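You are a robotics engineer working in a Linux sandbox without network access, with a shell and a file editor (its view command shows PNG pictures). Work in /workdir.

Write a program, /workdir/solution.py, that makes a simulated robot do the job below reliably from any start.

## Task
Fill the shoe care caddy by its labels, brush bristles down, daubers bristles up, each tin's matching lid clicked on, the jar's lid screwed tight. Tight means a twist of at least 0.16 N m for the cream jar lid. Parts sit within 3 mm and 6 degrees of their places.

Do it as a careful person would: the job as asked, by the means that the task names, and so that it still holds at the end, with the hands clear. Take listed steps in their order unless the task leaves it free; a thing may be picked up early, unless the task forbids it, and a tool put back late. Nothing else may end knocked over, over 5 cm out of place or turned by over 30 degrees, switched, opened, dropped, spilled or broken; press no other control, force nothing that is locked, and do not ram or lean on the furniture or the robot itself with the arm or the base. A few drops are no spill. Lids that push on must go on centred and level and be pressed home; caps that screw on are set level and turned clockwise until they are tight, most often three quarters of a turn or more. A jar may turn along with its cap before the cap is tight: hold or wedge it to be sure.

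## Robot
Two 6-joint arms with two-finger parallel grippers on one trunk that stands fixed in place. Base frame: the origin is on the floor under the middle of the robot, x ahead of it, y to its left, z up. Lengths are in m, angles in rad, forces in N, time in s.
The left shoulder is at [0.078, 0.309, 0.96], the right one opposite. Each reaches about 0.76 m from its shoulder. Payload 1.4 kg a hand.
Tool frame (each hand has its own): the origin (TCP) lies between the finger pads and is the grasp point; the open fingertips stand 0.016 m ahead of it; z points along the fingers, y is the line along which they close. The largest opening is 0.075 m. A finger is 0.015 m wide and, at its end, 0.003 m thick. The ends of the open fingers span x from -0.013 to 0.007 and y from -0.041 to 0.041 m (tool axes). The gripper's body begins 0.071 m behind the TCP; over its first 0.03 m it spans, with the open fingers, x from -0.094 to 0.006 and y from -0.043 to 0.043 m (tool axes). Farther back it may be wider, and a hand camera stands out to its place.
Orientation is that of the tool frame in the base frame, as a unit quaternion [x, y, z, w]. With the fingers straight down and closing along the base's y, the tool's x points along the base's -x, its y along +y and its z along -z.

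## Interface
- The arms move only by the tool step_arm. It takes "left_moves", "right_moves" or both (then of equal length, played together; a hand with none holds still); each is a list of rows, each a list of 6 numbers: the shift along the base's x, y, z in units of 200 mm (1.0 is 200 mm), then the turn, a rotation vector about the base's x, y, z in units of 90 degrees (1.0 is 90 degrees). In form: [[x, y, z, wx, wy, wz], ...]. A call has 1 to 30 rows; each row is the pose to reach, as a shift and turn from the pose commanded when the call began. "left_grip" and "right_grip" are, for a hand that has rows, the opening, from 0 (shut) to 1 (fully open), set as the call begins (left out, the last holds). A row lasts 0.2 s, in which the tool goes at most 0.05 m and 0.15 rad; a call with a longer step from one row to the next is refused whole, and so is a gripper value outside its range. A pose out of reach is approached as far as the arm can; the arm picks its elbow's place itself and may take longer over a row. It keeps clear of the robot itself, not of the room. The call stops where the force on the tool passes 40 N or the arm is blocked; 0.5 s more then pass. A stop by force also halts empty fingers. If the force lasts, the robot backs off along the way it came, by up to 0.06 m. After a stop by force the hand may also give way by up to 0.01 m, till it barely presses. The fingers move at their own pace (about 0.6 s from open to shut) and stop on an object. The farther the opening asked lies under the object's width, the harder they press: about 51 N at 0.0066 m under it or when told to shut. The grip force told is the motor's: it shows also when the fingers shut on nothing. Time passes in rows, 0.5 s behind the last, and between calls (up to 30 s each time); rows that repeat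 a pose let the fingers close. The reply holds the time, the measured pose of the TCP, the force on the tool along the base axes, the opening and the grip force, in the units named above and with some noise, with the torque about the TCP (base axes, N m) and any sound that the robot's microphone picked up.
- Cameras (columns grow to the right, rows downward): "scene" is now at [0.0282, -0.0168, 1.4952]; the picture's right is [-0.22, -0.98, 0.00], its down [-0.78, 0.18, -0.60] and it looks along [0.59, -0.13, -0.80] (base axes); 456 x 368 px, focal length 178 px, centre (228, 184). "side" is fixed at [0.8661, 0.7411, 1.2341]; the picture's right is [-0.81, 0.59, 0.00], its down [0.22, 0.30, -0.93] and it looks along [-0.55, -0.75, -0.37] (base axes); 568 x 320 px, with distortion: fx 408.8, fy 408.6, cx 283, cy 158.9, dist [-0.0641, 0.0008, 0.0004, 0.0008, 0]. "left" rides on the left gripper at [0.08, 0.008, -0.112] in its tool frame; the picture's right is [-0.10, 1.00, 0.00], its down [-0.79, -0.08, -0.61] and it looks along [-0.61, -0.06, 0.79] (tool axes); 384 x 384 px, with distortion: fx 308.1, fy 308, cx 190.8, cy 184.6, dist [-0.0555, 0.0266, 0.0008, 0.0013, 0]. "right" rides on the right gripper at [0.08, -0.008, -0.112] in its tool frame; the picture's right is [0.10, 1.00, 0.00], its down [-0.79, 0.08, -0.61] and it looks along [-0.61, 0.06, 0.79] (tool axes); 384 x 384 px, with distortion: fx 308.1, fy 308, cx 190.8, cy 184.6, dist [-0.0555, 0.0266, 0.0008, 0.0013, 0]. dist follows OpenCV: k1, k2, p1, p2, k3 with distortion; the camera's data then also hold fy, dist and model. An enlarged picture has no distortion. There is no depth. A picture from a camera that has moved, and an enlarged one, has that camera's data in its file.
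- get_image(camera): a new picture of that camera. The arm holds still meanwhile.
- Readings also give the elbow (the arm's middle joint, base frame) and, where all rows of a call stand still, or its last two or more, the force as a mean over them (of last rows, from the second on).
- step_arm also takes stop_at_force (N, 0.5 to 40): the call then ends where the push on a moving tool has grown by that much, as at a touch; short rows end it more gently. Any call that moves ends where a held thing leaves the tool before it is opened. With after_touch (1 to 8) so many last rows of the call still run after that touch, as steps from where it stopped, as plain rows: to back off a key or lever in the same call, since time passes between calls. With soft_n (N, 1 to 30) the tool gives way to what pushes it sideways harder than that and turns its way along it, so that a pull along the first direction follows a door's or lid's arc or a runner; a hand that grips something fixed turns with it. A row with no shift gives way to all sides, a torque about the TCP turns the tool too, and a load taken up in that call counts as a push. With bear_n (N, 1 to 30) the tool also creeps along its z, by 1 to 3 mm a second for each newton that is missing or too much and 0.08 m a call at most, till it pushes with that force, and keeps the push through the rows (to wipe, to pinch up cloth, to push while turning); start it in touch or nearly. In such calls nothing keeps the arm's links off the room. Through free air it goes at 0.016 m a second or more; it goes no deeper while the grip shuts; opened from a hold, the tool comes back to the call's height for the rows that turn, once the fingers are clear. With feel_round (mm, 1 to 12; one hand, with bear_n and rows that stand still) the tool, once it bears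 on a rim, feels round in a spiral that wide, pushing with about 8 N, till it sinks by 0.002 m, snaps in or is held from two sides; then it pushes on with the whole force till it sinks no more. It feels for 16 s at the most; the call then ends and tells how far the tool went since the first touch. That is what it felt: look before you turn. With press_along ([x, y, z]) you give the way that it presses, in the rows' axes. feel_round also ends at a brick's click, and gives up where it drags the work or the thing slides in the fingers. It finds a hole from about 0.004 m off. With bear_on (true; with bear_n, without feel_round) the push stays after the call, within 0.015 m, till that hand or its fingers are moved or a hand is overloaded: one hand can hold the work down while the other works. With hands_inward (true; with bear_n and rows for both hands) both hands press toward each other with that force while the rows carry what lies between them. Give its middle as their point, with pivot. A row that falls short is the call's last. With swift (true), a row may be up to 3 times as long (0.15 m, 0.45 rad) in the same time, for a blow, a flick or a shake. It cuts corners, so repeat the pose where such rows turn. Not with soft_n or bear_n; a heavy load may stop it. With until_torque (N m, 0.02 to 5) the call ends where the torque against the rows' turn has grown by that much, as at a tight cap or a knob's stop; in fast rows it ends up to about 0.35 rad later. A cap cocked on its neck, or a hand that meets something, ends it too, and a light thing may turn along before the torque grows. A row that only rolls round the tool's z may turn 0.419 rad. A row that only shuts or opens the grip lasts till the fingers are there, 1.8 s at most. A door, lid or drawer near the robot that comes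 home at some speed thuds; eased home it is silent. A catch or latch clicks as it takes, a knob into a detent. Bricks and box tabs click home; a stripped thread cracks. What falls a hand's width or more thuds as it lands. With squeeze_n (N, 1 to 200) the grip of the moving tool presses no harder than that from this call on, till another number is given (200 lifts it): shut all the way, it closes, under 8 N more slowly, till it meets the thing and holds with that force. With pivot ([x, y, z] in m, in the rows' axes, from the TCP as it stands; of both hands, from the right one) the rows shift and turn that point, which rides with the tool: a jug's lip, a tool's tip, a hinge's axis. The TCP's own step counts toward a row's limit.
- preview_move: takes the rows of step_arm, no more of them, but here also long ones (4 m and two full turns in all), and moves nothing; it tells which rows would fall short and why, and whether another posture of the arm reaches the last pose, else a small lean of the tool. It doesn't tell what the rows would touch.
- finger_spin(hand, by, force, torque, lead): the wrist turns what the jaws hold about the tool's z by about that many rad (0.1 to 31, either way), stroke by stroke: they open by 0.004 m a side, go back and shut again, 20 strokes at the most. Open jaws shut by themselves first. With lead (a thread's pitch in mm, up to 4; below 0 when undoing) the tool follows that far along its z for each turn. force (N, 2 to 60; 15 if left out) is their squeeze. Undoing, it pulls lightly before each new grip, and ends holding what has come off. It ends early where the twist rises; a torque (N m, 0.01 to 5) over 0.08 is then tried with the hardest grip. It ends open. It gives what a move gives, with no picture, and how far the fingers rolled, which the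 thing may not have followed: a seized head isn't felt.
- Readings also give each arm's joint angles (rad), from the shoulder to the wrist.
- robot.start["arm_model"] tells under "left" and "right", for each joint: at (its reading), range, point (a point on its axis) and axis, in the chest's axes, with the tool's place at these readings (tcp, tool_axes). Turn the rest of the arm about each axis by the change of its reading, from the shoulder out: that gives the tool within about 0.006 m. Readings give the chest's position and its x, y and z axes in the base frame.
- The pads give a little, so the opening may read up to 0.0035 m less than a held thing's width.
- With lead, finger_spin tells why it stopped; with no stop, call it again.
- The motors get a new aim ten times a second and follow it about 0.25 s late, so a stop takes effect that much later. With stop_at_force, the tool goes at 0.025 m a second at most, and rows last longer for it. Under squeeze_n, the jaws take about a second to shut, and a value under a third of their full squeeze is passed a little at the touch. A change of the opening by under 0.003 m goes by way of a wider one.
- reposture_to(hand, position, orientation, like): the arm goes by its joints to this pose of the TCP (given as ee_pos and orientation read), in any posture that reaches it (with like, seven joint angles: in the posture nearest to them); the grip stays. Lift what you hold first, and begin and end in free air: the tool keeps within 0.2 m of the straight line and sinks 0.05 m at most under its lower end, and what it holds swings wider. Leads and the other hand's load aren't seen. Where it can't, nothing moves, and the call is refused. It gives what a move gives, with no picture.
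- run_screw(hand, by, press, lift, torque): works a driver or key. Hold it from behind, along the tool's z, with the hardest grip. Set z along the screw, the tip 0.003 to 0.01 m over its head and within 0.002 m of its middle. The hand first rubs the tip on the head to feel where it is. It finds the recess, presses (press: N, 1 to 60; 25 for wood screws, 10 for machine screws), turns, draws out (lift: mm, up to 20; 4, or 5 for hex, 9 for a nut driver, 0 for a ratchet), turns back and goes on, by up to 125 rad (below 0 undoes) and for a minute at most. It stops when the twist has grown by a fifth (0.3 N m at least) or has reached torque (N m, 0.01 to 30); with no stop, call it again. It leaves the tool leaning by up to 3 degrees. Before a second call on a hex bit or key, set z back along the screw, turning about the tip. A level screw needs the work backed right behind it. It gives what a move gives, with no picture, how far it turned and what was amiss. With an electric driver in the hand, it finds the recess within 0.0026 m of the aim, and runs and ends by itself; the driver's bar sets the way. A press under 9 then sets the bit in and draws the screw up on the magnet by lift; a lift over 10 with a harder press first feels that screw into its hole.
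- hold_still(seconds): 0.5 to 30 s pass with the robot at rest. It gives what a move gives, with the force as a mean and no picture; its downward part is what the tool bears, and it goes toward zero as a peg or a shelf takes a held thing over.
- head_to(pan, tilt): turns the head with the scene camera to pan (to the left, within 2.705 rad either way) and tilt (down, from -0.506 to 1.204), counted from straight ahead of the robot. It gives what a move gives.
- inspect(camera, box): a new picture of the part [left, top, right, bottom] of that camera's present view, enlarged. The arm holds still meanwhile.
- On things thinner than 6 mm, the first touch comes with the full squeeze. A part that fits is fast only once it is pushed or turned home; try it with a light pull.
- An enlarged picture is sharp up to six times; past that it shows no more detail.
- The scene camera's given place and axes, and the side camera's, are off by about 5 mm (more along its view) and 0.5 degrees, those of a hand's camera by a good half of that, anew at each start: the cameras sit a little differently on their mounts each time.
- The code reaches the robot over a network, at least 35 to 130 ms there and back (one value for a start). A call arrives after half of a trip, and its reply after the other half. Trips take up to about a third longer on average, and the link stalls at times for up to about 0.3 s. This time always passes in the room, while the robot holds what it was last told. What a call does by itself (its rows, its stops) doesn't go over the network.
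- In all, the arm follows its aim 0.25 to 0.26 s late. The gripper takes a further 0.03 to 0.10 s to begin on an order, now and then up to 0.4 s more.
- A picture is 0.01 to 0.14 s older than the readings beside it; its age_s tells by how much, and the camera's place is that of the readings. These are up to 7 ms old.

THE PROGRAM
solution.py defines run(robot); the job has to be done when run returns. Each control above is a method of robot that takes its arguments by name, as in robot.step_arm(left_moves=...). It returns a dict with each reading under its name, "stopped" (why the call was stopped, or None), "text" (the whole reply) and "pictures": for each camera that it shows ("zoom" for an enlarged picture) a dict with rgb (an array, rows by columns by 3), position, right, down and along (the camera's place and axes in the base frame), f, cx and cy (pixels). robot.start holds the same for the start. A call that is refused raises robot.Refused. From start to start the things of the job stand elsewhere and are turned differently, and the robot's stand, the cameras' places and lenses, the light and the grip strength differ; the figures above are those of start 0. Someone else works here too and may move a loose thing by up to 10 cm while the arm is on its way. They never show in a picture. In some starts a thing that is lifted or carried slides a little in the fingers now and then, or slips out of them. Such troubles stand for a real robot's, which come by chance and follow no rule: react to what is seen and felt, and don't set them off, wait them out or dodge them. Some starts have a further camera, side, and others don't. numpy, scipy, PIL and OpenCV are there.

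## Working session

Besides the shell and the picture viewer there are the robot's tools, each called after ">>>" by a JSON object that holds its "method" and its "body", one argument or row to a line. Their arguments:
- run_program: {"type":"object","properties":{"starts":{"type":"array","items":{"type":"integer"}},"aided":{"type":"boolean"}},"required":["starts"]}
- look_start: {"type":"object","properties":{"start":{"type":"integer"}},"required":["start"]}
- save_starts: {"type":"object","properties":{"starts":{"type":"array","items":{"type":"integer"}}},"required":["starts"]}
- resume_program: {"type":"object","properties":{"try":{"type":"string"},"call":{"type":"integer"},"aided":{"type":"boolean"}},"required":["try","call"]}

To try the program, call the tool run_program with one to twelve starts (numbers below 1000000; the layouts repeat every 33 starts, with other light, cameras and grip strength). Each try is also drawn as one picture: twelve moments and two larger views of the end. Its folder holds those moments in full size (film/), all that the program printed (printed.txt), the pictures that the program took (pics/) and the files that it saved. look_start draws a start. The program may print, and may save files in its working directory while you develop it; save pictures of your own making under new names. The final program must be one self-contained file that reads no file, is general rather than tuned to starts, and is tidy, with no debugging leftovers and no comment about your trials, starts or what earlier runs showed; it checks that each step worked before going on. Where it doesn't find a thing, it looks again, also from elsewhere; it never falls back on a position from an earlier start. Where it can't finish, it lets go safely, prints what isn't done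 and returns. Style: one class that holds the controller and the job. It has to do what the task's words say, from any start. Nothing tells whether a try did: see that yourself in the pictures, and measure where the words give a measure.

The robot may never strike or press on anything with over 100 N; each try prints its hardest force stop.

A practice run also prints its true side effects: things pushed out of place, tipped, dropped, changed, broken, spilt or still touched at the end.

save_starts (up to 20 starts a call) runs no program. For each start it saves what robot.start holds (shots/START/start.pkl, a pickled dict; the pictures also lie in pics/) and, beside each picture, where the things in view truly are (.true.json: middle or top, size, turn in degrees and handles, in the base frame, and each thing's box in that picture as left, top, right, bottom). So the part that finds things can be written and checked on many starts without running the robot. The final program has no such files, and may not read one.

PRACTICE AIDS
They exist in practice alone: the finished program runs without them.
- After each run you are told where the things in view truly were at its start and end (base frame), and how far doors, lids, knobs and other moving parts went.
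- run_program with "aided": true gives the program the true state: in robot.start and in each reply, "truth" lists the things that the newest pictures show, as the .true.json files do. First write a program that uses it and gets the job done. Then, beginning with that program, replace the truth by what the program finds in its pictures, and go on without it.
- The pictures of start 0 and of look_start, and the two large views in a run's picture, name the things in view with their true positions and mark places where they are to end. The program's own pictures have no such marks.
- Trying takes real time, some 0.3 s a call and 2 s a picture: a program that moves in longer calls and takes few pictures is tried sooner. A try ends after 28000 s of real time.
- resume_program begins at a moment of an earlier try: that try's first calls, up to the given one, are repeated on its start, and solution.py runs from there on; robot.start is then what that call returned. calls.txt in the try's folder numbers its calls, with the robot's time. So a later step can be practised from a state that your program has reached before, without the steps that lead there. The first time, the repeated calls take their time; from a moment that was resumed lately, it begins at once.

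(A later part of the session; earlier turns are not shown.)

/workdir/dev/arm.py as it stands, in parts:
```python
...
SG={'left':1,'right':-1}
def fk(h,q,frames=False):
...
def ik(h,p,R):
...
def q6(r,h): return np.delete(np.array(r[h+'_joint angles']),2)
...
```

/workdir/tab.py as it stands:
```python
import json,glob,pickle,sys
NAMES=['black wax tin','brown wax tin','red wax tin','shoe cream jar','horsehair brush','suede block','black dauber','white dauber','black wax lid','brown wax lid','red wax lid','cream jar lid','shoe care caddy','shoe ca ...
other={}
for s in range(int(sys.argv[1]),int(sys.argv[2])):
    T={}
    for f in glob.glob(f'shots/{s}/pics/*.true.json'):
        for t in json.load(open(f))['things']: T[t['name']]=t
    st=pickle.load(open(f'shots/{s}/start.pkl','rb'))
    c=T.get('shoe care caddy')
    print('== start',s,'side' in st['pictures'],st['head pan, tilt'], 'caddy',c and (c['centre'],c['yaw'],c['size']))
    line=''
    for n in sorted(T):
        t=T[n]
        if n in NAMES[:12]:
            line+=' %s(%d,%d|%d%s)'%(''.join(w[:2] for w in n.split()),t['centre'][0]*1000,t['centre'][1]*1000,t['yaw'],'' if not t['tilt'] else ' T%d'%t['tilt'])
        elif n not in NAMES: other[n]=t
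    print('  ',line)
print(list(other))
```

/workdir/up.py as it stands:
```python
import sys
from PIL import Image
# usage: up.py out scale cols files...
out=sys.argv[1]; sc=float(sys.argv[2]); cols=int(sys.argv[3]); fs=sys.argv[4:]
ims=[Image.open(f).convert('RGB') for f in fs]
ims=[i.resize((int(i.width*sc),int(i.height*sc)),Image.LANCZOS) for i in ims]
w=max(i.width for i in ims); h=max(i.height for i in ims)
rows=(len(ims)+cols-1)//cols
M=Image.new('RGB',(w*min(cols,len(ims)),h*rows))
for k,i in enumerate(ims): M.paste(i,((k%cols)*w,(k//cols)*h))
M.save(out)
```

```bash
cd /workdir; python up.py v.png 2 2 start0/pics/000_scene.png start0/pics/000_side.png start0/pics/000_left.png start0/pics/000_right.png; python tab.py 0 33 | cut -c1-330
```

```text
== start 0 True [-0.222, 0.927] caddy None
    blda(527,31|-115) blwali(595,-435|-90) blwati(401,100|66) brwali(372,-414|-88 T17) brwati(549,234|134 T14) crjali(385,206|171 T19) hobr(582,-525|173) rewali(390,-576|-29) rewati(590,55|-90) shcrja(566,145|-94) subl(409,-340|-85) whda(480,-10|-90)
== start 1 True [-0.134, 1.025] caddy ([0.535, -0.05, 0.782], -90.0, [0.306, 0.188, 0.042])
    blda(545,140|-90) blwali(595,-285|-90) blwati(476,211|-36) brwali(387,-346|-86) brwati(493,324|178) crjali(376,266|-132 T25) hobr(580,-365|0) rewali(453,-433|26) rewati(571,212|151) shcrja(585,383|-127 T18) subl(524,-434|-116) whda(451,143|-4)
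== start 2 True [-0.201, 1.155] caddy ([0.485, -0.15, 0.782], -90.0, [0.306, 0.188, 0.042])
    blda(495,40|-90) blwali(528,-379|-45) blwati(346,57|103) brwali(335,-388|-7) brwati(465,195|-90) crjali(326,203|-68 T25) hobr(552,-496|-110) rewali(414,-540|67) rewati(540,105|-90) shcrja(541,245|-85) subl(319,-165|42 T24) whda(430,40|-90)
== start 3 True [-0.281, 1.147] caddy ([0.385, -0.15, 0.782], -90.0, [0.306, 0.188, 0.042])
    blda(395,40|-90) blwali(445,-385|-90) blwati(316,99|-11) brwali(219,-320|-163 T16) brwati(364,274|45 T18) crjali(241,271|-61 T17) hobr(438,-499|-72) rewali(345,-496|35) rewati(426,119|89) shcrja(448,233|-59) subl(255,-542|139) whda(282,33|179)
== start 4 True [-0.075, 0.941] caddy ([0.435, -0.05, 0.782], -90.0, [0.306, 0.188, 0.042])
    blda(445,140|-90) blwali(495,-285|-90) blwati(305,210|3) brwali(268,-250|71 T15) brwati(396,312|2) crjali(310,355|-104) hobr(447,-432|57) rewali(278,-369|-102 T22) rewati(478,209|100) shcrja(500,295|-90) subl(407,-315|-164) whda(380,140|-90)
== start 5 True [-0.047, 1.201] caddy ([0.385, -0.1, 0.782], -90.0, [0.306, 0.188, 0.042])
    blda(370,103|13) blwali(445,-335|-90) blwati(290,155|-90) brwali(312,-313|-124) brwati(357,306|-134) crjali(254,306|-122) hobr(445,-439|93) rewali(255,-420|-138) rewati(440,155|-90) shcrja(450,284|113) subl(516,-133|100) whda(330,90|-90)
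== start 6 True [-0.168, 1.068] caddy ([0.485, -0.1, 0.782], -90.0, [0.306, 0.188, 0.042])
    blda(458,131|178) blwali(545,-335|-90) blwati(323,147|-118 T23) brwali(327,-288|27 T20) brwati(465,245|-90) crjali(346,294|72) hobr(463,-482|-5) rewali(344,-442|-86) rewati(540,155|-90) shcrja(552,285|170) subl(564,-445|135) whda(430,90|-90)
== start 7 True [-0.154, 0.958] caddy ([0.485, -0.15, 0.782], -90.0, [0.306, 0.188, 0.042])
    blda(495,40|-90) blwali(545,-385|-90) blwati(390,105|-90) brwali(357,-404|-132) brwati(467,220|94) crjali(323,152|-2 T22) hobr(530,-465|0) rewali(367,-499|105) rewati(540,105|-90) shcrja(552,319|2 T90) subl(493,-518|-61) whda(475,85|144)
== start 8 True [-0.171, 1.08] caddy ([0.435, -0.1, 0.782], -90.0, [0.306, 0.188, 0.042])
    blda(445,90|-90) blwali(495,-335|-90) blwati(362,155|-120) brwali(278,-390|36 T22) brwati(411,286|-163) crjali(317,274|-91) hobr(502,-485|79) rewali(363,-516|-129 T21) rewati(469,165|19) shcrja(492,334|151 T17) subl(260,-99|-158 T21) whda(337,90|-81)
== start 9 True [-0.126, 1.096] caddy ([0.435, -0.05, 0.782], -90.0, [0.306, 0.188, 0.042])
    blda(419,140|101) blwali(495,-285|-90) blwati(288,191|-58) brwali(315,-301|65) brwati(381,243|-108) crjali(265,281|-110 T16) hobr(480,-365|0) rewali(336,-429|-133) rewati(490,205|-90) shcrja(495,337|-69) subl(298,-186|24) whda(380,140|-90)
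== start 10 True [-0.003, 1.201] caddy None
    blda(373,116|-113) blwali(430,-258|-67) blwati(233,175|49) brwali(222,-232|71 T17) brwati(335,377|22 T17) crjali(280,295|-90) hobr(433,-387|-46) rewali(266,-376|-128) rewati(422,226|-155) shcrja(425,385|94) subl(518,-43|170) whda(330,140|-90)
== start 11 True [-0.176, 1.1] caddy ([0.435, -0.1, 0.782], -90.0, [0.306, 0.188, 0.042])
    blda(445,90|-90) blwali(495,-335|-90) blwati(299,123|-50) brwali(309,-309|-72) brwati(420,294|-1) crjali(274,255|-133 T23) hobr(480,-415|0) rewali(334,-455|120) rewati(492,190|-158) shcrja(490,286|21) subl(419,-348|110) whda(380,90|-90)
== start 12 True [0.047, 0.942] caddy ([0.485, -0.1, 0.782], -90.0, [0.306, 0.188, 0.042])
    blda(459,138|64) blwali(545,-335|-90) blwati(403,222|-24) brwali(329,-242|-87 T23) brwati(471,344|15) crjali(320,319|-112 T15) hobr(530,-415|0) rewali(378,-421|-72) rewati(540,155|-90) shcrja(550,245|-90) subl(501,-494|180) whda(430,90|-90)
== start 13 True [0.049, 1.035] caddy ([0.485, 0.0, 0.782], -90.0, [0.306, 0.188, 0.042])
    blda(456,213|174) blwali(545,-235|-90) blwati(390,255|-90) brwali(325,-199|156 T19) brwati(482,437|100) crjali(354,361|38) hobr(530,-315|0) rewali(339,-349|109) rewati(525,232|-42) shcrja(550,345|-90) subl(637,89|-95 T90) whda(405,193|-92)
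== start 14 True [-0.059, 1.025] caddy ([0.535, 0.0, 0.782], -90.0, [0.306, 0.188, 0.042])
    blda(535,226|5) blwali(595,-235|-90) blwati(465,265|3) brwali(378,-285|-142 T21) brwati(555,333|-16) crjali(396,391|78) hobr(613,-375|79) rewali(508,-415|149 T21) rewati(590,255|-90) shcrja(581,466|-8 T90) subl(369,-207|-48 T24) whda(480,190|-90)
== start 15 True [-0.37, 1.058] caddy ([0.385, -0.15, 0.782], -90.0, [0.306, 0.188, 0.042])
    blda(395,40|-90) blwali(445,-385|-90) blwati(339,106|-148) brwali(224,-449|-69 T19) brwati(365,195|-90) crjali(246,192|170) hobr(434,-512|93) rewali(254,-537|7) rewati(440,105|-90) shcrja(418,320|-178 T90) subl(378,-576|-170) whda(270,75|-80)
== start 16 True [-0.243, 0.908] caddy None
    blda(495,90|-90) blwali(545,-335|-90) blwati(436,166|53) brwali(328,-387|-49 T21) brwati(465,245|-90) crjali(371,298|95) hobr(515,-453|94) rewali(418,-491|-95) rewati(546,170|-2) shcrja(544,254|44) subl(350,-467|142) whda(404,82|-107)
== start 17 True [-0.082, 1.183] caddy ([0.485, -0.1, 0.782], -90.0, [0.306, 0.188, 0.042])
    blda(473,122|-165) blwali(532,-313|106) blwati(363,228|-150) brwali(328,-312|-172 T22) brwati(425,344|129) crjali(342,322|27 T17) hobr(535,-453|-95) rewali(382,-405|-21) rewati(540,155|-90) shcrja(531,335|171 T16) subl(311,-428|120) whda(430,90|-90)
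== start 18 True [-0.003, 1.056] caddy ([0.435, -0.05, 0.782], -90.0, [0.306, 0.188, 0.042])
    blda(445,140|-90) blwali(495,-285|-90) blwati(332,166|96) brwali(375,-307|55) brwati(411,317|70) crjali(309,347|167) hobr(492,-421|-83) rewali(406,-408|-108) rewati(480,214|-179) shcrja(492,420|-1 T90) subl(586,-27|-67 T90) whda(404,147|10)
== start 19 True [-0.077, 1.11] caddy None
    blda(395,140|-90) blwali(460,-327|95) blwati(311,206|-78) brwali(241,-322|87) brwati(331,375|-3 T18) crjali(250,360|-74 T24) hobr(407,-452|72) rewali(287,-441|13) rewati(434,234|1) shcrja(451,332|-89) subl(518,-145|-43 T19) whda(330,140|-90)
== start 20 True [-0.04, 1.051] caddy ([0.485, 0.0, 0.782], -90.0, [0.306, 0.188, 0.042])
    blda(483,217|-53) blwali(521,-208|134) blwati(334,259|156) brwali(329,-298|24 T22) brwati(482,332|5) crjali(380,345|-90) hobr(530,-315|0) rewali(383,-395|67) rewati(540,255|-90) shcrja(560,433|2 T17) subl(349,-4|-61) whda(430,190|-90)
== start 21 True [-0.161, 1.126] caddy ([0.385, -0.1, 0.782], -90.0, [0.306, 0.188, 0.042])
    blda(419,91|-75) blwali(445,-335|-90) blwati(236,129|-48) brwali(228,-335|43 T22) brwati(361,190|73) crjali(229,329|-47 T15) hobr(365,-377|-85) rewali(313,-524|-69 T16) rewati(440,155|-90) shcrja(450,245|-90) subl(536,-99|-122 T90) whda(330,90|-90)
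== start 22 True [-0.127, 1.086] caddy ([0.485, -0.15, 0.782], -90.0, [0.306, 0.188, 0.042])
    blda(524,32|-167) blwali(545,-385|-90) blwati(317,123|110 T18) brwali(322,-398|-88 T17) brwati(506,280|151 T15) crjali(338,274|166 T16) hobr(530,-465|0) rewali(461,-551|138) rewati(540,105|-90) shcrja(550,195|-90) subl(311,-229|32 T22) whda(417,82|33)
== start 23 True [-0.073, 1.066] caddy ([0.485, -0.05, 0.782], -90.0, [0.306, 0.188, 0.042])
    blda(495,140|-90) blwali(545,-285|-90) blwati(335,198|163) brwali(392,-264|-131) brwati(452,378|-100 T16) crjali(322,343|35 T19) hobr(530,-365|0) rewali(472,-455|-64) rewati(529,206|159) shcrja(527,330|-156) subl(356,-370|-144) whda(453,166|150)
== start 24 True [-0.056, 1.15] caddy ([0.385, -0.05, 0.782], -90.0, [0.306, 0.188, 0.042])
    blda(395,140|-90) blwali(445,-285|-90) blwati(257,212|-163) brwali(223,-292|-58 T18) brwati(342,310|-42) crjali(232,359|138 T17) hobr(424,-417|131) rewali(286,-402|171) rewati(440,205|-90) shcrja(458,417|177 T90) subl(235,-56|131) whda(364,187|-112)
== start 25 True [-0.147, 1.101] caddy ([0.435, -0.1, 0.782], -90.0, [0.306, 0.188, 0.042])
    blda(445,90|-90) blwali(513,-323|-178) blwati(304,141|-151) brwali(275,-338|111 T19) brwati(450,327|-113 T17) crjali(270,259|-114 T19) hobr(472,-465|-48) rewali(365,-453|-9) rewati(490,155|-90) shcrja(500,245|-90) subl(407,-368|-27) whda(380,90|-90)
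== start 26 True [-0.211, 1.007] caddy ([0.485, -0.15, 0.782], -90.0, [0.306, 0.188, 0.042])
    blda(495,40|-90) blwali(545,-385|-90) blwati(447,110|-155) brwali(388,-370|20) brwati(509,295|77) crjali(391,238|92) hobr(530,-465|0) rewali(421,-547|-61) rewati(535,124|-55) shcrja(528,216|-100) subl(341,-257|-95) whda(430,40|-90)
== start 27 True [0.052, 1.068] caddy ([0.385, 0.0, 0.782], -90.0, [0.306, 0.188, 0.042])
    blda(395,190|-90) blwali(445,-235|-90) blwati(334,269|11) brwali(222,-235|-13 T18) brwati(365,345|-90) crjali(300,437|-54) hobr(430,-315|0) rewali(282,-341|-86) rewati(440,255|-90) shcrja(438,386|-99) subl(518,69|7) whda(330,190|-90)
== start 28 True [-0.035, 1.059] caddy None
    blda(395,140|-90) blwali(454,-292|167) blwati(216,187|-126 T17) brwali(221,-209|167 T17) brwati(323,386|101) crjali(228,275|-5 T28) hobr(432,-394|4) rewali(317,-363|165) rewati(440,205|-90) shcrja(436,268|93) subl(246,-374|40) whda(292,131|-83)
== start 29 True [-0.3, 1.089] caddy ([0.435, -0.2, 0.782], -90.0, [0.306, 0.188, 0.042])
    blda(445,-10|-90) blwali(472,-421|-120) blwati(301,17|-165) brwali(283,-401|-17) brwati(407,230|-96 T16) crjali(267,140|80 T17) hobr(480,-515|0) rewali(311,-497|120) rewati(503,36|-6) shcrja(515,267|-7 T90) subl(295,-596|-9) whda(380,-10|-90)
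== start 30 True [-0.173, 1.148] caddy ([0.385, -0.1, 0.782], -90.0, [0.306, 0.188, 0.042])
    blda(395,90|-90) blwali(442,-356|-23) blwati(239,172|-101) brwali(228,-379|4 T21) brwati(365,245|-90) crjali(275,307|71) hobr(431,-494|79) rewali(316,-486|-23) rewati(434,163|-176) shcrja(446,270|26) subl(220,-75|45 T26) whda(346,117|111 T1)
== start 31 True [-0.028, 1.1] caddy ([0.435, -0.05, 0.782], -90.0, [0.306, 0.188, 0.042])
    blda(420,175|-81) blwali(495,-285|-90) blwati(355,269|158) brwali(349,-288|-23) brwati(376,374|96 T19) crjali(271,292|96 T20) hobr(470,-411|-133) rewali(289,-426|93) rewati(502,250|-6) shcrja(479,419|2 T90) subl(287,-139|-96) whda(380,140|-90)
== start 32 True [-0.241, 1.054] caddy ([0.485, -0.15, 0.782], -90.0, [0.306, 0.188, 0.042])
    blda(495,40|-90) blwali(529,-353|93) blwati(339,96|158) brwali(338,-365|44) brwati(465,195|-90) crjali(348,221|-55) hobr(530,-465|0) rewali(409,-502|155) rewati(540,105|-90) shcrja(554,170|95) subl(313,-265|-104) whda(430,40|-90)
['loose side post', 'lower side post', 'shoe cleaner spray bottle', 'spray trigger', 'spare rack shelf']
```

View /workdir/v.png

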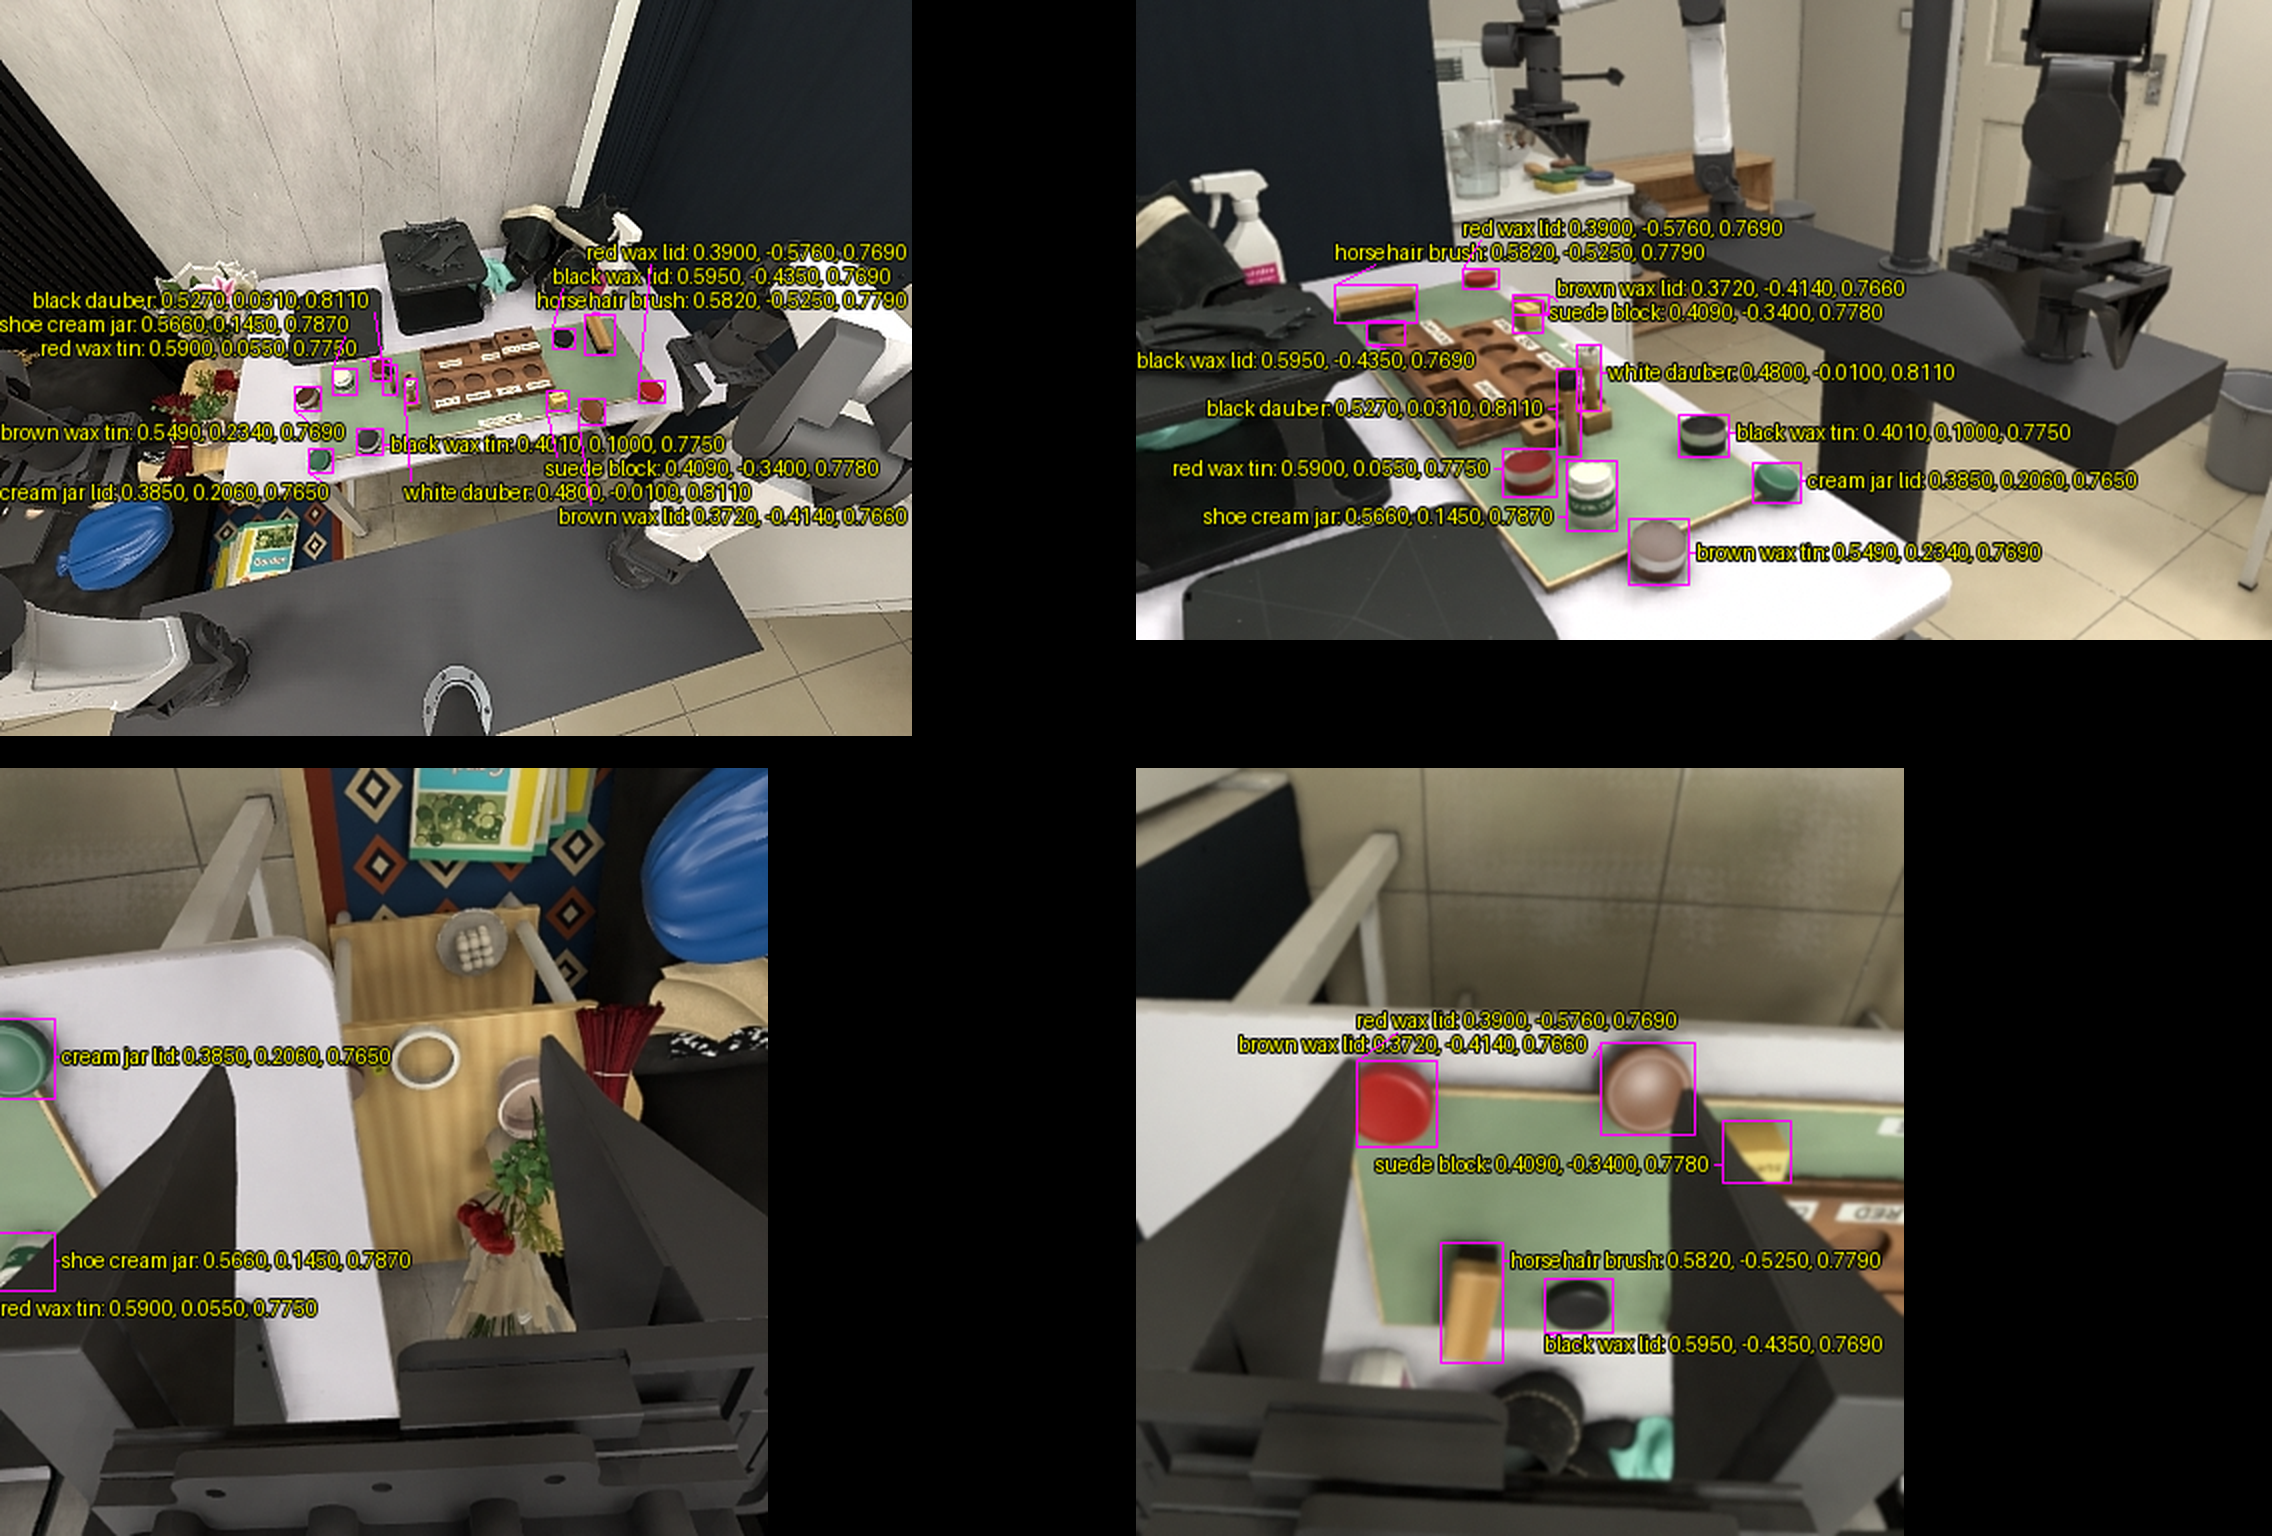

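```bash
cd /workdir; cat > dev/m1.py <<'E'
import pickle,numpy as np
from PIL import Image
a=pickle.load(open('runs/008_start4/objs.pkl','rb')); b=pickle.load(open('runs/009_start26/objs.pkl','rb'))
L=[e for e in a[4:]+b]
print([(e['tag'],round(e['pic']['f'])) for e in L]); print({k:v for k,v in L[0]['pic'].items() if k!='rgb'}); print(L[0]['r'].keys()); print(L[0]['r']['text'])
ims=[e['pic']['rgb'] for e in L]; ims+= [ims[0]*0]*(-len(ims)%5)
Image.fromarray(np.vstack([np.hstack(ims[i:i+5]) for i in range(0,len(ims),5)])).save('v.png')
E
python dev/m1.py
```

```text
[('black wax tin', 608), ('black wax tin', 608), ('red wax tin', 608), ('red wax tin', 608), ('shoe cream jar', 608), ('shoe cream jar', 608), ('cream jar lid', 608), ('cream jar lid', 608), ('white dauber', 608), ('white dauber', 608), ('brown wax lid', 608), ('black wax lid', 608), ('black wax lid', 608), ('horsehair brush', 608), ('horsehair brush', 608), ('suede block', 608), ('suede block', 608), ('brown wax tin', 772), ('brown wax tin', 768), ('shoe cream jar', 771), ('shoe cream jar', 769), ('cream jar lid', 771), ('cream jar lid', 769), ('black dauber', 526)]
{'position': array([0.2089, 0.25  , 0.9909]), 'right': array([ 0.4303,  0.9027, -0.0089]), 'down': array([ 0.7098, -0.3323,  0.6211]), 'along': array([ 0.5576, -0.2737, -0.7837]), 'f': 607.9, 'cx': 189.9, 'cy': 249.7, 'age_s': 0.038}
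dict_keys(['stopped', 'text', 'clock', 'left_ee_pos', 'left_orientation', 'left_wrist_force', 'left_mean force', 'left_moment', 'left_grip_width', 'left_grip_force', 'left_joint angles', 'left_elbow', 'right_ee_pos', 'right_orientation', 'right_wrist_force', 'right_mean force', 'right_moment', 'right_grip_width', 'right_grip_force', 'right_joint angles', 'right_elbow', 'chest position', 'chest axes', 'head pan, tilt', 'truth'])
clock: 34.1
left_ee_pos: [0.2821, 0.2141, 0.8802]
left_orientation: [0.174, 0.985, -0.005, 0.004]
left_wrist_force: [-0.8, -1.7, 1.6]
left_mean force: [-0.37, -1.15, 2.02]
left_moment: [0.03, 0.07, 0.04]
left_grip_width: 0.0752
left_grip_force: 0.2
left_joint angles: [0.36, 0.108, 0.0, 2.117, 0.906, 1.562, 0.012]
left_elbow: [0.1046, 0.2825, 1.2223]
right_ee_pos: [0.1722, -0.5278, 0.993]
right_orientation: [0.526, 0.85, 0.011, -0.009]
right_wrist_force: [0.5, 0.7, -2.2]
right_mean force: [0.63, 0.38, -2.63]
right_moment: [-0.01, -0.07, -0.08]
right_grip_width: 0.0753
right_grip_force: 0.1
right_joint angles: [-1.117, 0.122, 0.0, 1.649, 1.396, 1.562, -0.009]
right_elbow: [0.0843, -0.346, 1.2211]
chest position: [-0.0001, -0.0, 0.9601]
chest axes: [[1.0, 0.0, 0.0], [0.0, 1.0, 0.0], [0.0, 0.0, 1.0]]
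head pan, tilt: [-0.101, 1.002]
```

View /workdir/v.png

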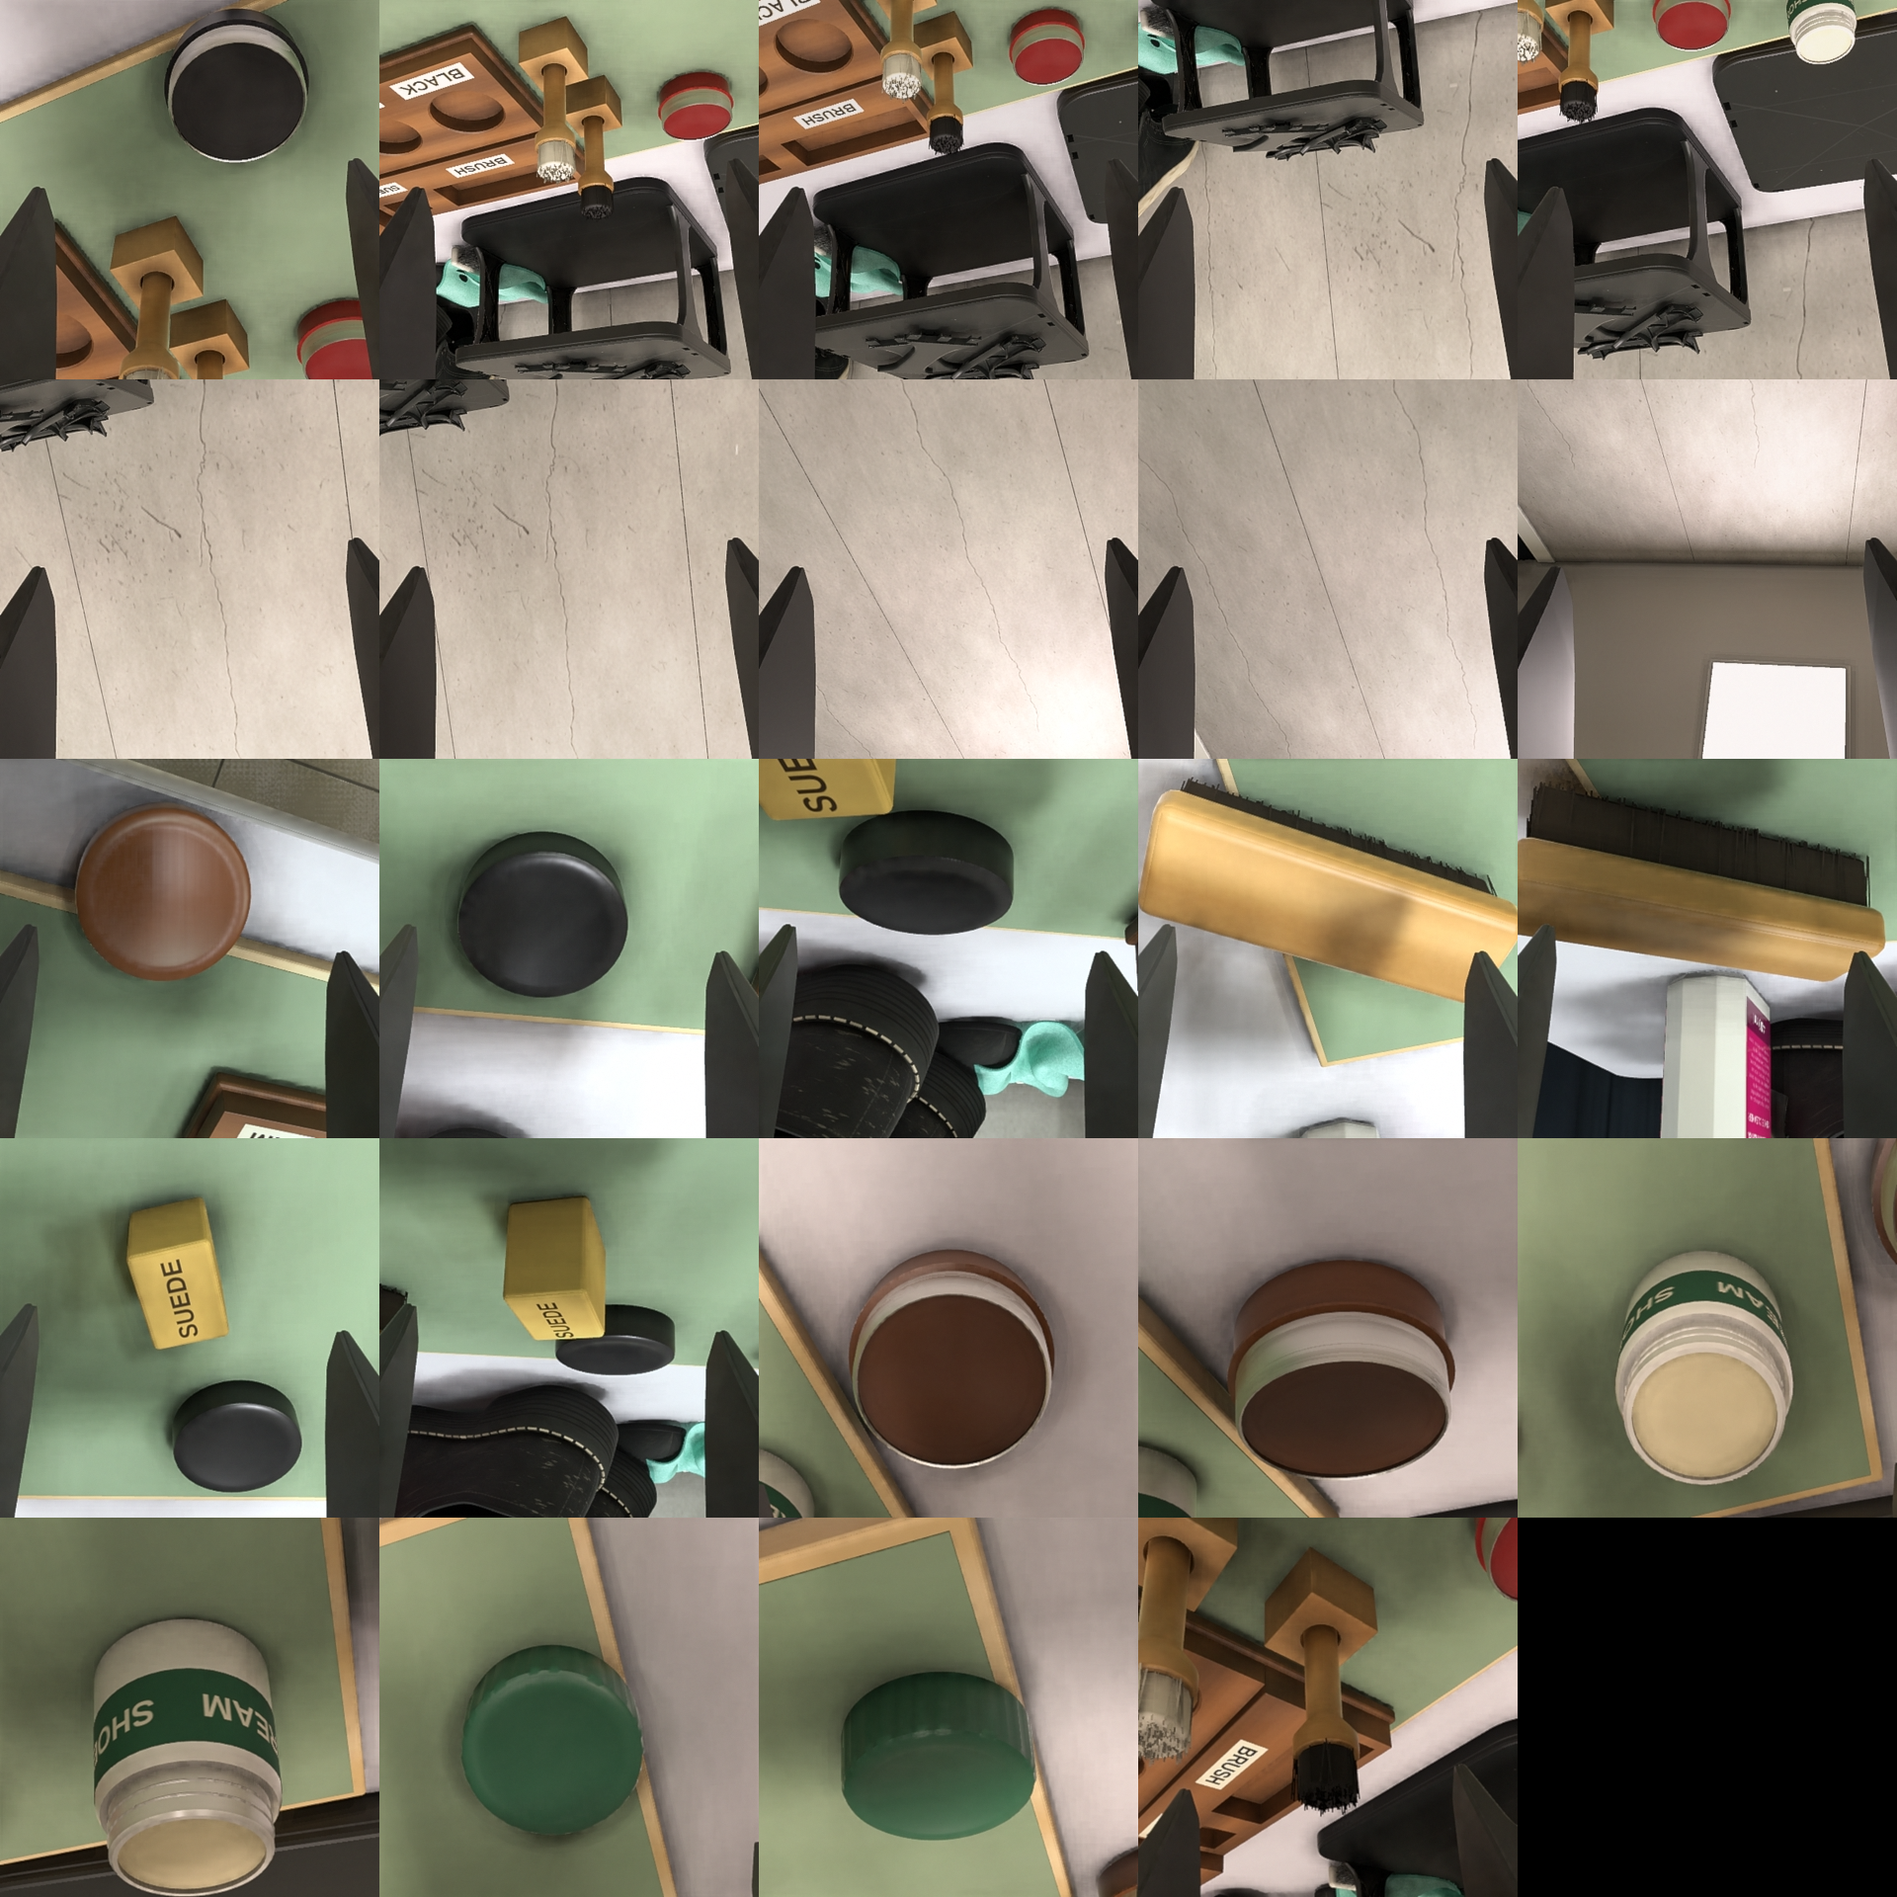

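```bash
cd /workdir; cat > dev/cal2.py <<'E'
import sys; sys.path.insert(0,'/workdir/dev')
from ba import *
from arm import fk,q6,pose,ik,SG,rx,ry,rz
np.set_printoptions(precision=2,suppress=True,linewidth=170)
D=pickle.load(open('/workdir/dev/ba.pkl','rb')); views=D['views']
C=np.array([.385,-.15,0])
def axes(h,F):
    s=SG[h]; return [-s*F[0][1][:,2],F[1][1][:,1],F[2][1][:,1],F[3][1][:,1],s*F[4][1][:,2],-s*F[5][1][:,0]]
def grav(h,q):
    p,R,F=fk(h,q,True); A=axes(h,F)
    ms=[(1,1.3,(F[1][0]+F[2][0])/2),(2,1.0,(F[2][0]+F[3][0])/2),(3,.45,(F[3][0]+F[4][0])/2),(4,.4,F[4][0]),(5,.7,p+R@[.035,0,-.1])]
    return np.array([sum(A[j]@np.cross(c-F[j][0],[0,0,-9.81*m]) for k,m,c in ms if k>=j) for j in range(6)])
out={}
for h in('right','left'):
    s=SG[h]; pc=np.array([.0802,.008*s,-.1116]); al=np.array([-.609,-.0597*s,.791]); ri=np.array([-.0975*s,.9952,0]); Rc=np.c_[ri,np.cross(al,ri),al]; u,_,vt=np.linalg.svd(Rc); Rc=u@vt
    vs=[v for v in views if v.e and v.e['h']==h]
    obs=[]
    for v in vs:
        R=v.R0@Rc.T; p=v.p0+C-R@pc; q=ik(h,p,R)
        obs.append((q,grav(h,q),np.clip((q-ik(h,*v.e['cmd']))/.01,-1,1),v.p.copy(),v.R.copy(),q-q6(v.e['r'],h)))
    out[h]=obs
    print(h,len(obs),'reading diff',np.degrees(np.mean([o[5] for o in obs],0)),np.degrees(np.std([o[5] for o in obs],0)))
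    print('q range',np.min([o[0] for o in obs],0),np.max([o[0] for o in obs],0)); print('g',np.min([o[1] for o in obs],0),np.max([o[1] for o in obs],0))
    def cam(x,o,use):
        q,g,sg=o[:3]
        q=q+x[:6]+use[0]*x[6:12]*g+use[1]*x[12:18]*sg+use[3]*x[30:36]*(q-np.array([.6,.6,1.2,1.1,1.57,0]))+use[4]*x[36:42]*np.tanh(g/.05)
        p,R=fk(h,q); 
        B=Rot.from_rotvec(x[24:27]*use[2]).as_matrix(); b=np.array([.06,.3*SG[h],.92]); p=B@(p-b)+b+x[27:30]*use[2]; R=B@R
        return p+R@(pc+x[18:21])-C,R@Rc@Rot.from_rotvec(x[21:24]).as_matrix()
    for use in([0,0,0,0,0],[1,0,0,0,0],[0,1,0,0,0],[0,0,1,0,0],[1,0,1,0,0],[1,1,0,0,0],[1,0,0,0,1],[1,0,0,1,0],[1,1,0,0,1],[1,1,1,0,1],[1,1,1,1,1]):
        def E(x):
            E=[]
            for o in obs:
                p,R=cam(x,o,use); t=np.array([0,-.02,.135]); E.append(np.r_[(p+R@t-o[3]-o[4]@t)*1000,np.degrees(Rot.from_matrix(R@o[4].T).as_rotvec())])
            return np.array(E)
        F=lambda x:np.r_[(E(x)/[.5,.5,.5,.15,.15,.15]).ravel(),x/np.r_[[.05]*6,[.002,.003,.005,.02,.02,.02],[.01]*6,[.003]*3,[.006]*3,[.02]*3,[.005]*3,[.02]*6,[.01]*6]]
        x=least_squares(F,np.zeros(42),loss='soft_l1',x_scale=.01).x
        print(use,'rms',np.sqrt(np.mean(np.square(E(x)),0)))
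        if use in([1,1,0,0,1],[1,1,1,1,1]): print('   off',np.degrees(x[:6]),'flex',np.degrees(x[6:12]),'lash',np.degrees(x[12:18]),'\n   cam',x[18:21]*1000,np.degrees(x[21:24]),'base',np.degrees(x[24:27]),x[27:30]*1000,'\n   gain',x[30:36]*100,'gl',np.degrees(x[36:]))
pickle.dump(out,open('/workdir/dev/cal2.pkl','wb'))
E
python dev/cal2.py
```

```text
right 18 reading diff [-0.05 -0.16  0.28 -0.1   0.06 -0.19] [0.1  0.08 0.13 0.3  0.17 0.51]
q range [ 0.08  0.07  1.09  0.79  1.34 -0.95] [0.84 0.76 2.07 1.45 1.82 1.03]
g [ 0.    5.34  4.11 -0.73 -0.48 -0.09] [ 0.   10.05  5.    0.06  0.47  0.07]
[0, 0, 0, 0, 0] rms [1.71 2.17 1.26 0.28 0.27 0.33]
[1, 0, 0, 0, 0] rms [1.2  2.11 0.76 0.29 0.17 0.32]
[0, 1, 0, 0, 0] rms [1.27 1.83 1.04 0.25 0.15 0.15]
[0, 0, 1, 0, 0] rms [0.81 0.74 0.46 0.24 0.2  0.32]
[1, 0, 1, 0, 0] rms [0.73 0.73 0.41 0.2  0.16 0.31]
[1, 1, 0, 0, 0] rms [0.86 1.76 0.76 0.28 0.14 0.12]
[1, 0, 0, 0, 1] rms [1.2  2.11 0.76 0.29 0.17 0.32]
[1, 0, 0, 1, 0] rms [0.95 1.23 0.65 0.29 0.15 0.32]
[1, 1, 0, 0, 1] rms [0.82 1.76 0.76 0.27 0.14 0.12]
   off [ 0.06  2.2  -3.51  2.84  2.03  1.04] flex [ 0.   -0.09  0.27  0.44 -0.76  0.01] lash [ 0.26 -0.02 -0.11  0.09 -0.01  0.23] 
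   cam [ 2.6   1.49 -0.73] [0.05 0.38 0.19] base [-0. -0. -0.] [0. 0. 0.] 
   gain [ 0. -0. -0.  0. -0. -0.] gl [ 0.    0.07 -0.09 -0.07  0.02 -0.05]
[1, 1, 1, 0, 1] rms [0.53 0.48 0.22 0.12 0.11 0.11]
[1, 1, 1, 1, 1] rms [0.51 0.49 0.21 0.12 0.09 0.08]
   off [ 0.61  0.19 -0.72  3.2   1.57  1.62] flex [-0.    0.04  0.05  0.32  0.14  0.02] lash [0.19 0.11 0.07 0.16 0.1  0.2 ] 
   cam [ 1.79  0.33 -1.43] [0.07 0.26 0.2 ] base [ 0.17 -1.26  0.1 ] [10.64  0.57 -6.97] 
   gain [ 0.13  0.35  0.06 -1.15 -0.68 -0.16] gl [ 0.    0.01 -0.03 -0.09 -0.02 -0.01]
left 20 reading diff [ 0.02  0.1  -0.21  0.12  0.04  0.09] [0.06 0.23 0.38 0.64 0.17 0.53]
q range [ 0.74  0.5   0.42  0.74  1.37 -1.  ] [1.03 1.16 1.62 1.41 1.88 1.06]
g [ 0.    8.79  4.5  -0.5  -0.55 -0.09] [ 0.   12.4   5.29  0.23  0.47  0.1 ]
[0, 0, 0, 0, 0] rms [1.07 1.31 0.84 0.29 0.24 0.29]
[1, 0, 0, 0, 0] rms [1.01 1.35 0.84 0.27 0.19 0.28]
[0, 1, 0, 0, 0] rms [0.88 0.84 0.67 0.19 0.21 0.15]
[0, 0, 1, 0, 0] rms [0.98 1.05 0.52 0.26 0.21 0.29]
[1, 0, 1, 0, 0] rms [0.96 0.95 0.47 0.24 0.16 0.28]
[1, 1, 0, 0, 0] rms [0.71 0.95 0.61 0.19 0.17 0.16]
[1, 0, 0, 0, 1] rms [1.04 1.31 0.83 0.27 0.18 0.28]
[1, 0, 0, 1, 0] rms [1.11 0.96 0.74 0.22 0.15 0.21]
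[1, 1, 0, 0, 1] rms [0.69 0.94 0.61 0.18 0.17 0.16]
   off [-1.41  0.42 -0.69  1.37 -1.17  1.01] flex [ 0.    0.03  0.21  0.04  0.7  -0.04] lash [ 0.21  0.07 -0.    0.13  0.15  0.24] 
   cam [ 1.61  0.26 -2.47] [ 0.71 -0.3  -0.24] base [-0. -0. -0.] [-0.  0. -0.] 
   gain [ 0.  0. -0.  0. -0.  0.] gl [-0.    0.02 -0.03  0.09  0.01 -0.03]
[1, 1, 1, 0, 1] rms [0.4  0.5  0.27 0.11 0.12 0.12]
[1, 1, 1, 1, 1] rms [0.4  0.46 0.26 0.09 0.09 0.1 ]
   off [-0.44  0.59 -0.62  2.24 -1.85  2.04] flex [-0.    0.06  0.18 -0.09  0.04 -0.26] lash [0.26 0.08 0.04 0.06 0.15 0.19] 
   cam [1.35 0.01 0.06] [ 0.34 -0.17 -0.16] base [-0.29 -1.27  0.07] [ 8.93  4.46 -2.87] 
   gain [ 0.11  0.08  0.34 -0.98 -1.12 -0.12] gl [ 0.    0.02 -0.02  0.03  0.02  0.03]
```

```bash
cd /workdir; cat dev/g1.py | head -30; cat > dev/m2.py <<'E'
import pickle,numpy as np,cv2
from PIL import Image
a=pickle.load(open('runs/008_start4/objs.pkl','rb'))
print([(e['tag'],e['cam'],e['h'],round(e['pic']['f']),e['r']['left_grip_width']) for e in a[:4]])
V=pickle.load(open('runs/006_start3/views.pkl','rb'))
out=[]
for h in('left','right'):
    I=np.array([e['pic']['rgb'] for e in V if e['h']==h]); p=[e['pic'] for e in V if e['h']==h][0]; print(p['f'],p['cx'],p['cy'])
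    m=np.percentile(I,80,axis=0); m=(255*(m/255)**.6).astype(np.uint8)[120:360]
    m=cv2.resize(m,None,fx=5,fy=5,interpolation=cv2.INTER_CUBIC); out.append(m)
Image.fromarray(np.vstack(out)).resize((1536,1920)).save('v.png')
E
python dev/m2.py
```

```text
import sys; sys.path.insert(0,'/workdir/dev')
from ba import *
from arm import pose
from PIL import Image
np.set_printoptions(precision=1,suppress=True,linewidth=170)
E=pickle.load(open('/workdir/runs/006_start3/views.pkl','rb'))
def mount(h):
    g=1 if h=='left' else -1
    R=np.array([[-.0975*g,.9952,0],[0,0,0],[-.609,-.0597*g,.791]]); R[1]=np.cross(R[2],R[0])
    return np.array([.0802,.008*g,-.1116]),R.T
ims=[]
for h in('left','right'):
    A=np.array([e['pic']['rgb'] for e in E if e['h']==h]); im=np.percentile(A,70,axis=0).astype(np.uint8)
    e=[e for e in E if e['h']==h][0]; v=V(e['pic']); v.p,v.R=mount(h); v.rgb=(255*(im/255.)**.55).astype(np.uint8)
    sc=2.4; im=cv2.resize(v.rgb,None,fx=sc,fy=sc,interpolation=cv2.INTER_CUBIC)
    for y in(-.0375,.0375):
        for x in np.arange(-.08,.021,.01):
            for z in np.arange(-.07,.021,.01):
                u=(v.proj(np.array([x,y,z]))+.5)*sc
                cv2.circle(im,(int(u[0]),int(u[1])),3 if abs(x)<1e-6 or abs(z)<1e-6 else 2,(255,0,0) if abs(x)<1e-6 else (0,0,255) if abs(z)<1e-6 else(255,255,0),-1)
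    ims.append(im[250:])
Image.fromarray(np.hstack(ims)).save('/workdir/v.png')
[('grip', 'scene', 'right', 631, 0.0752), ('grip', 'side', 'right', 945, 0.0752), ('grip', 'scene', 'right', 608, 0.0752), ('grip', 'side', 'right', 938, 0.0752)]
299.0 191.3 184.9
299.0 191.3 184.9
```

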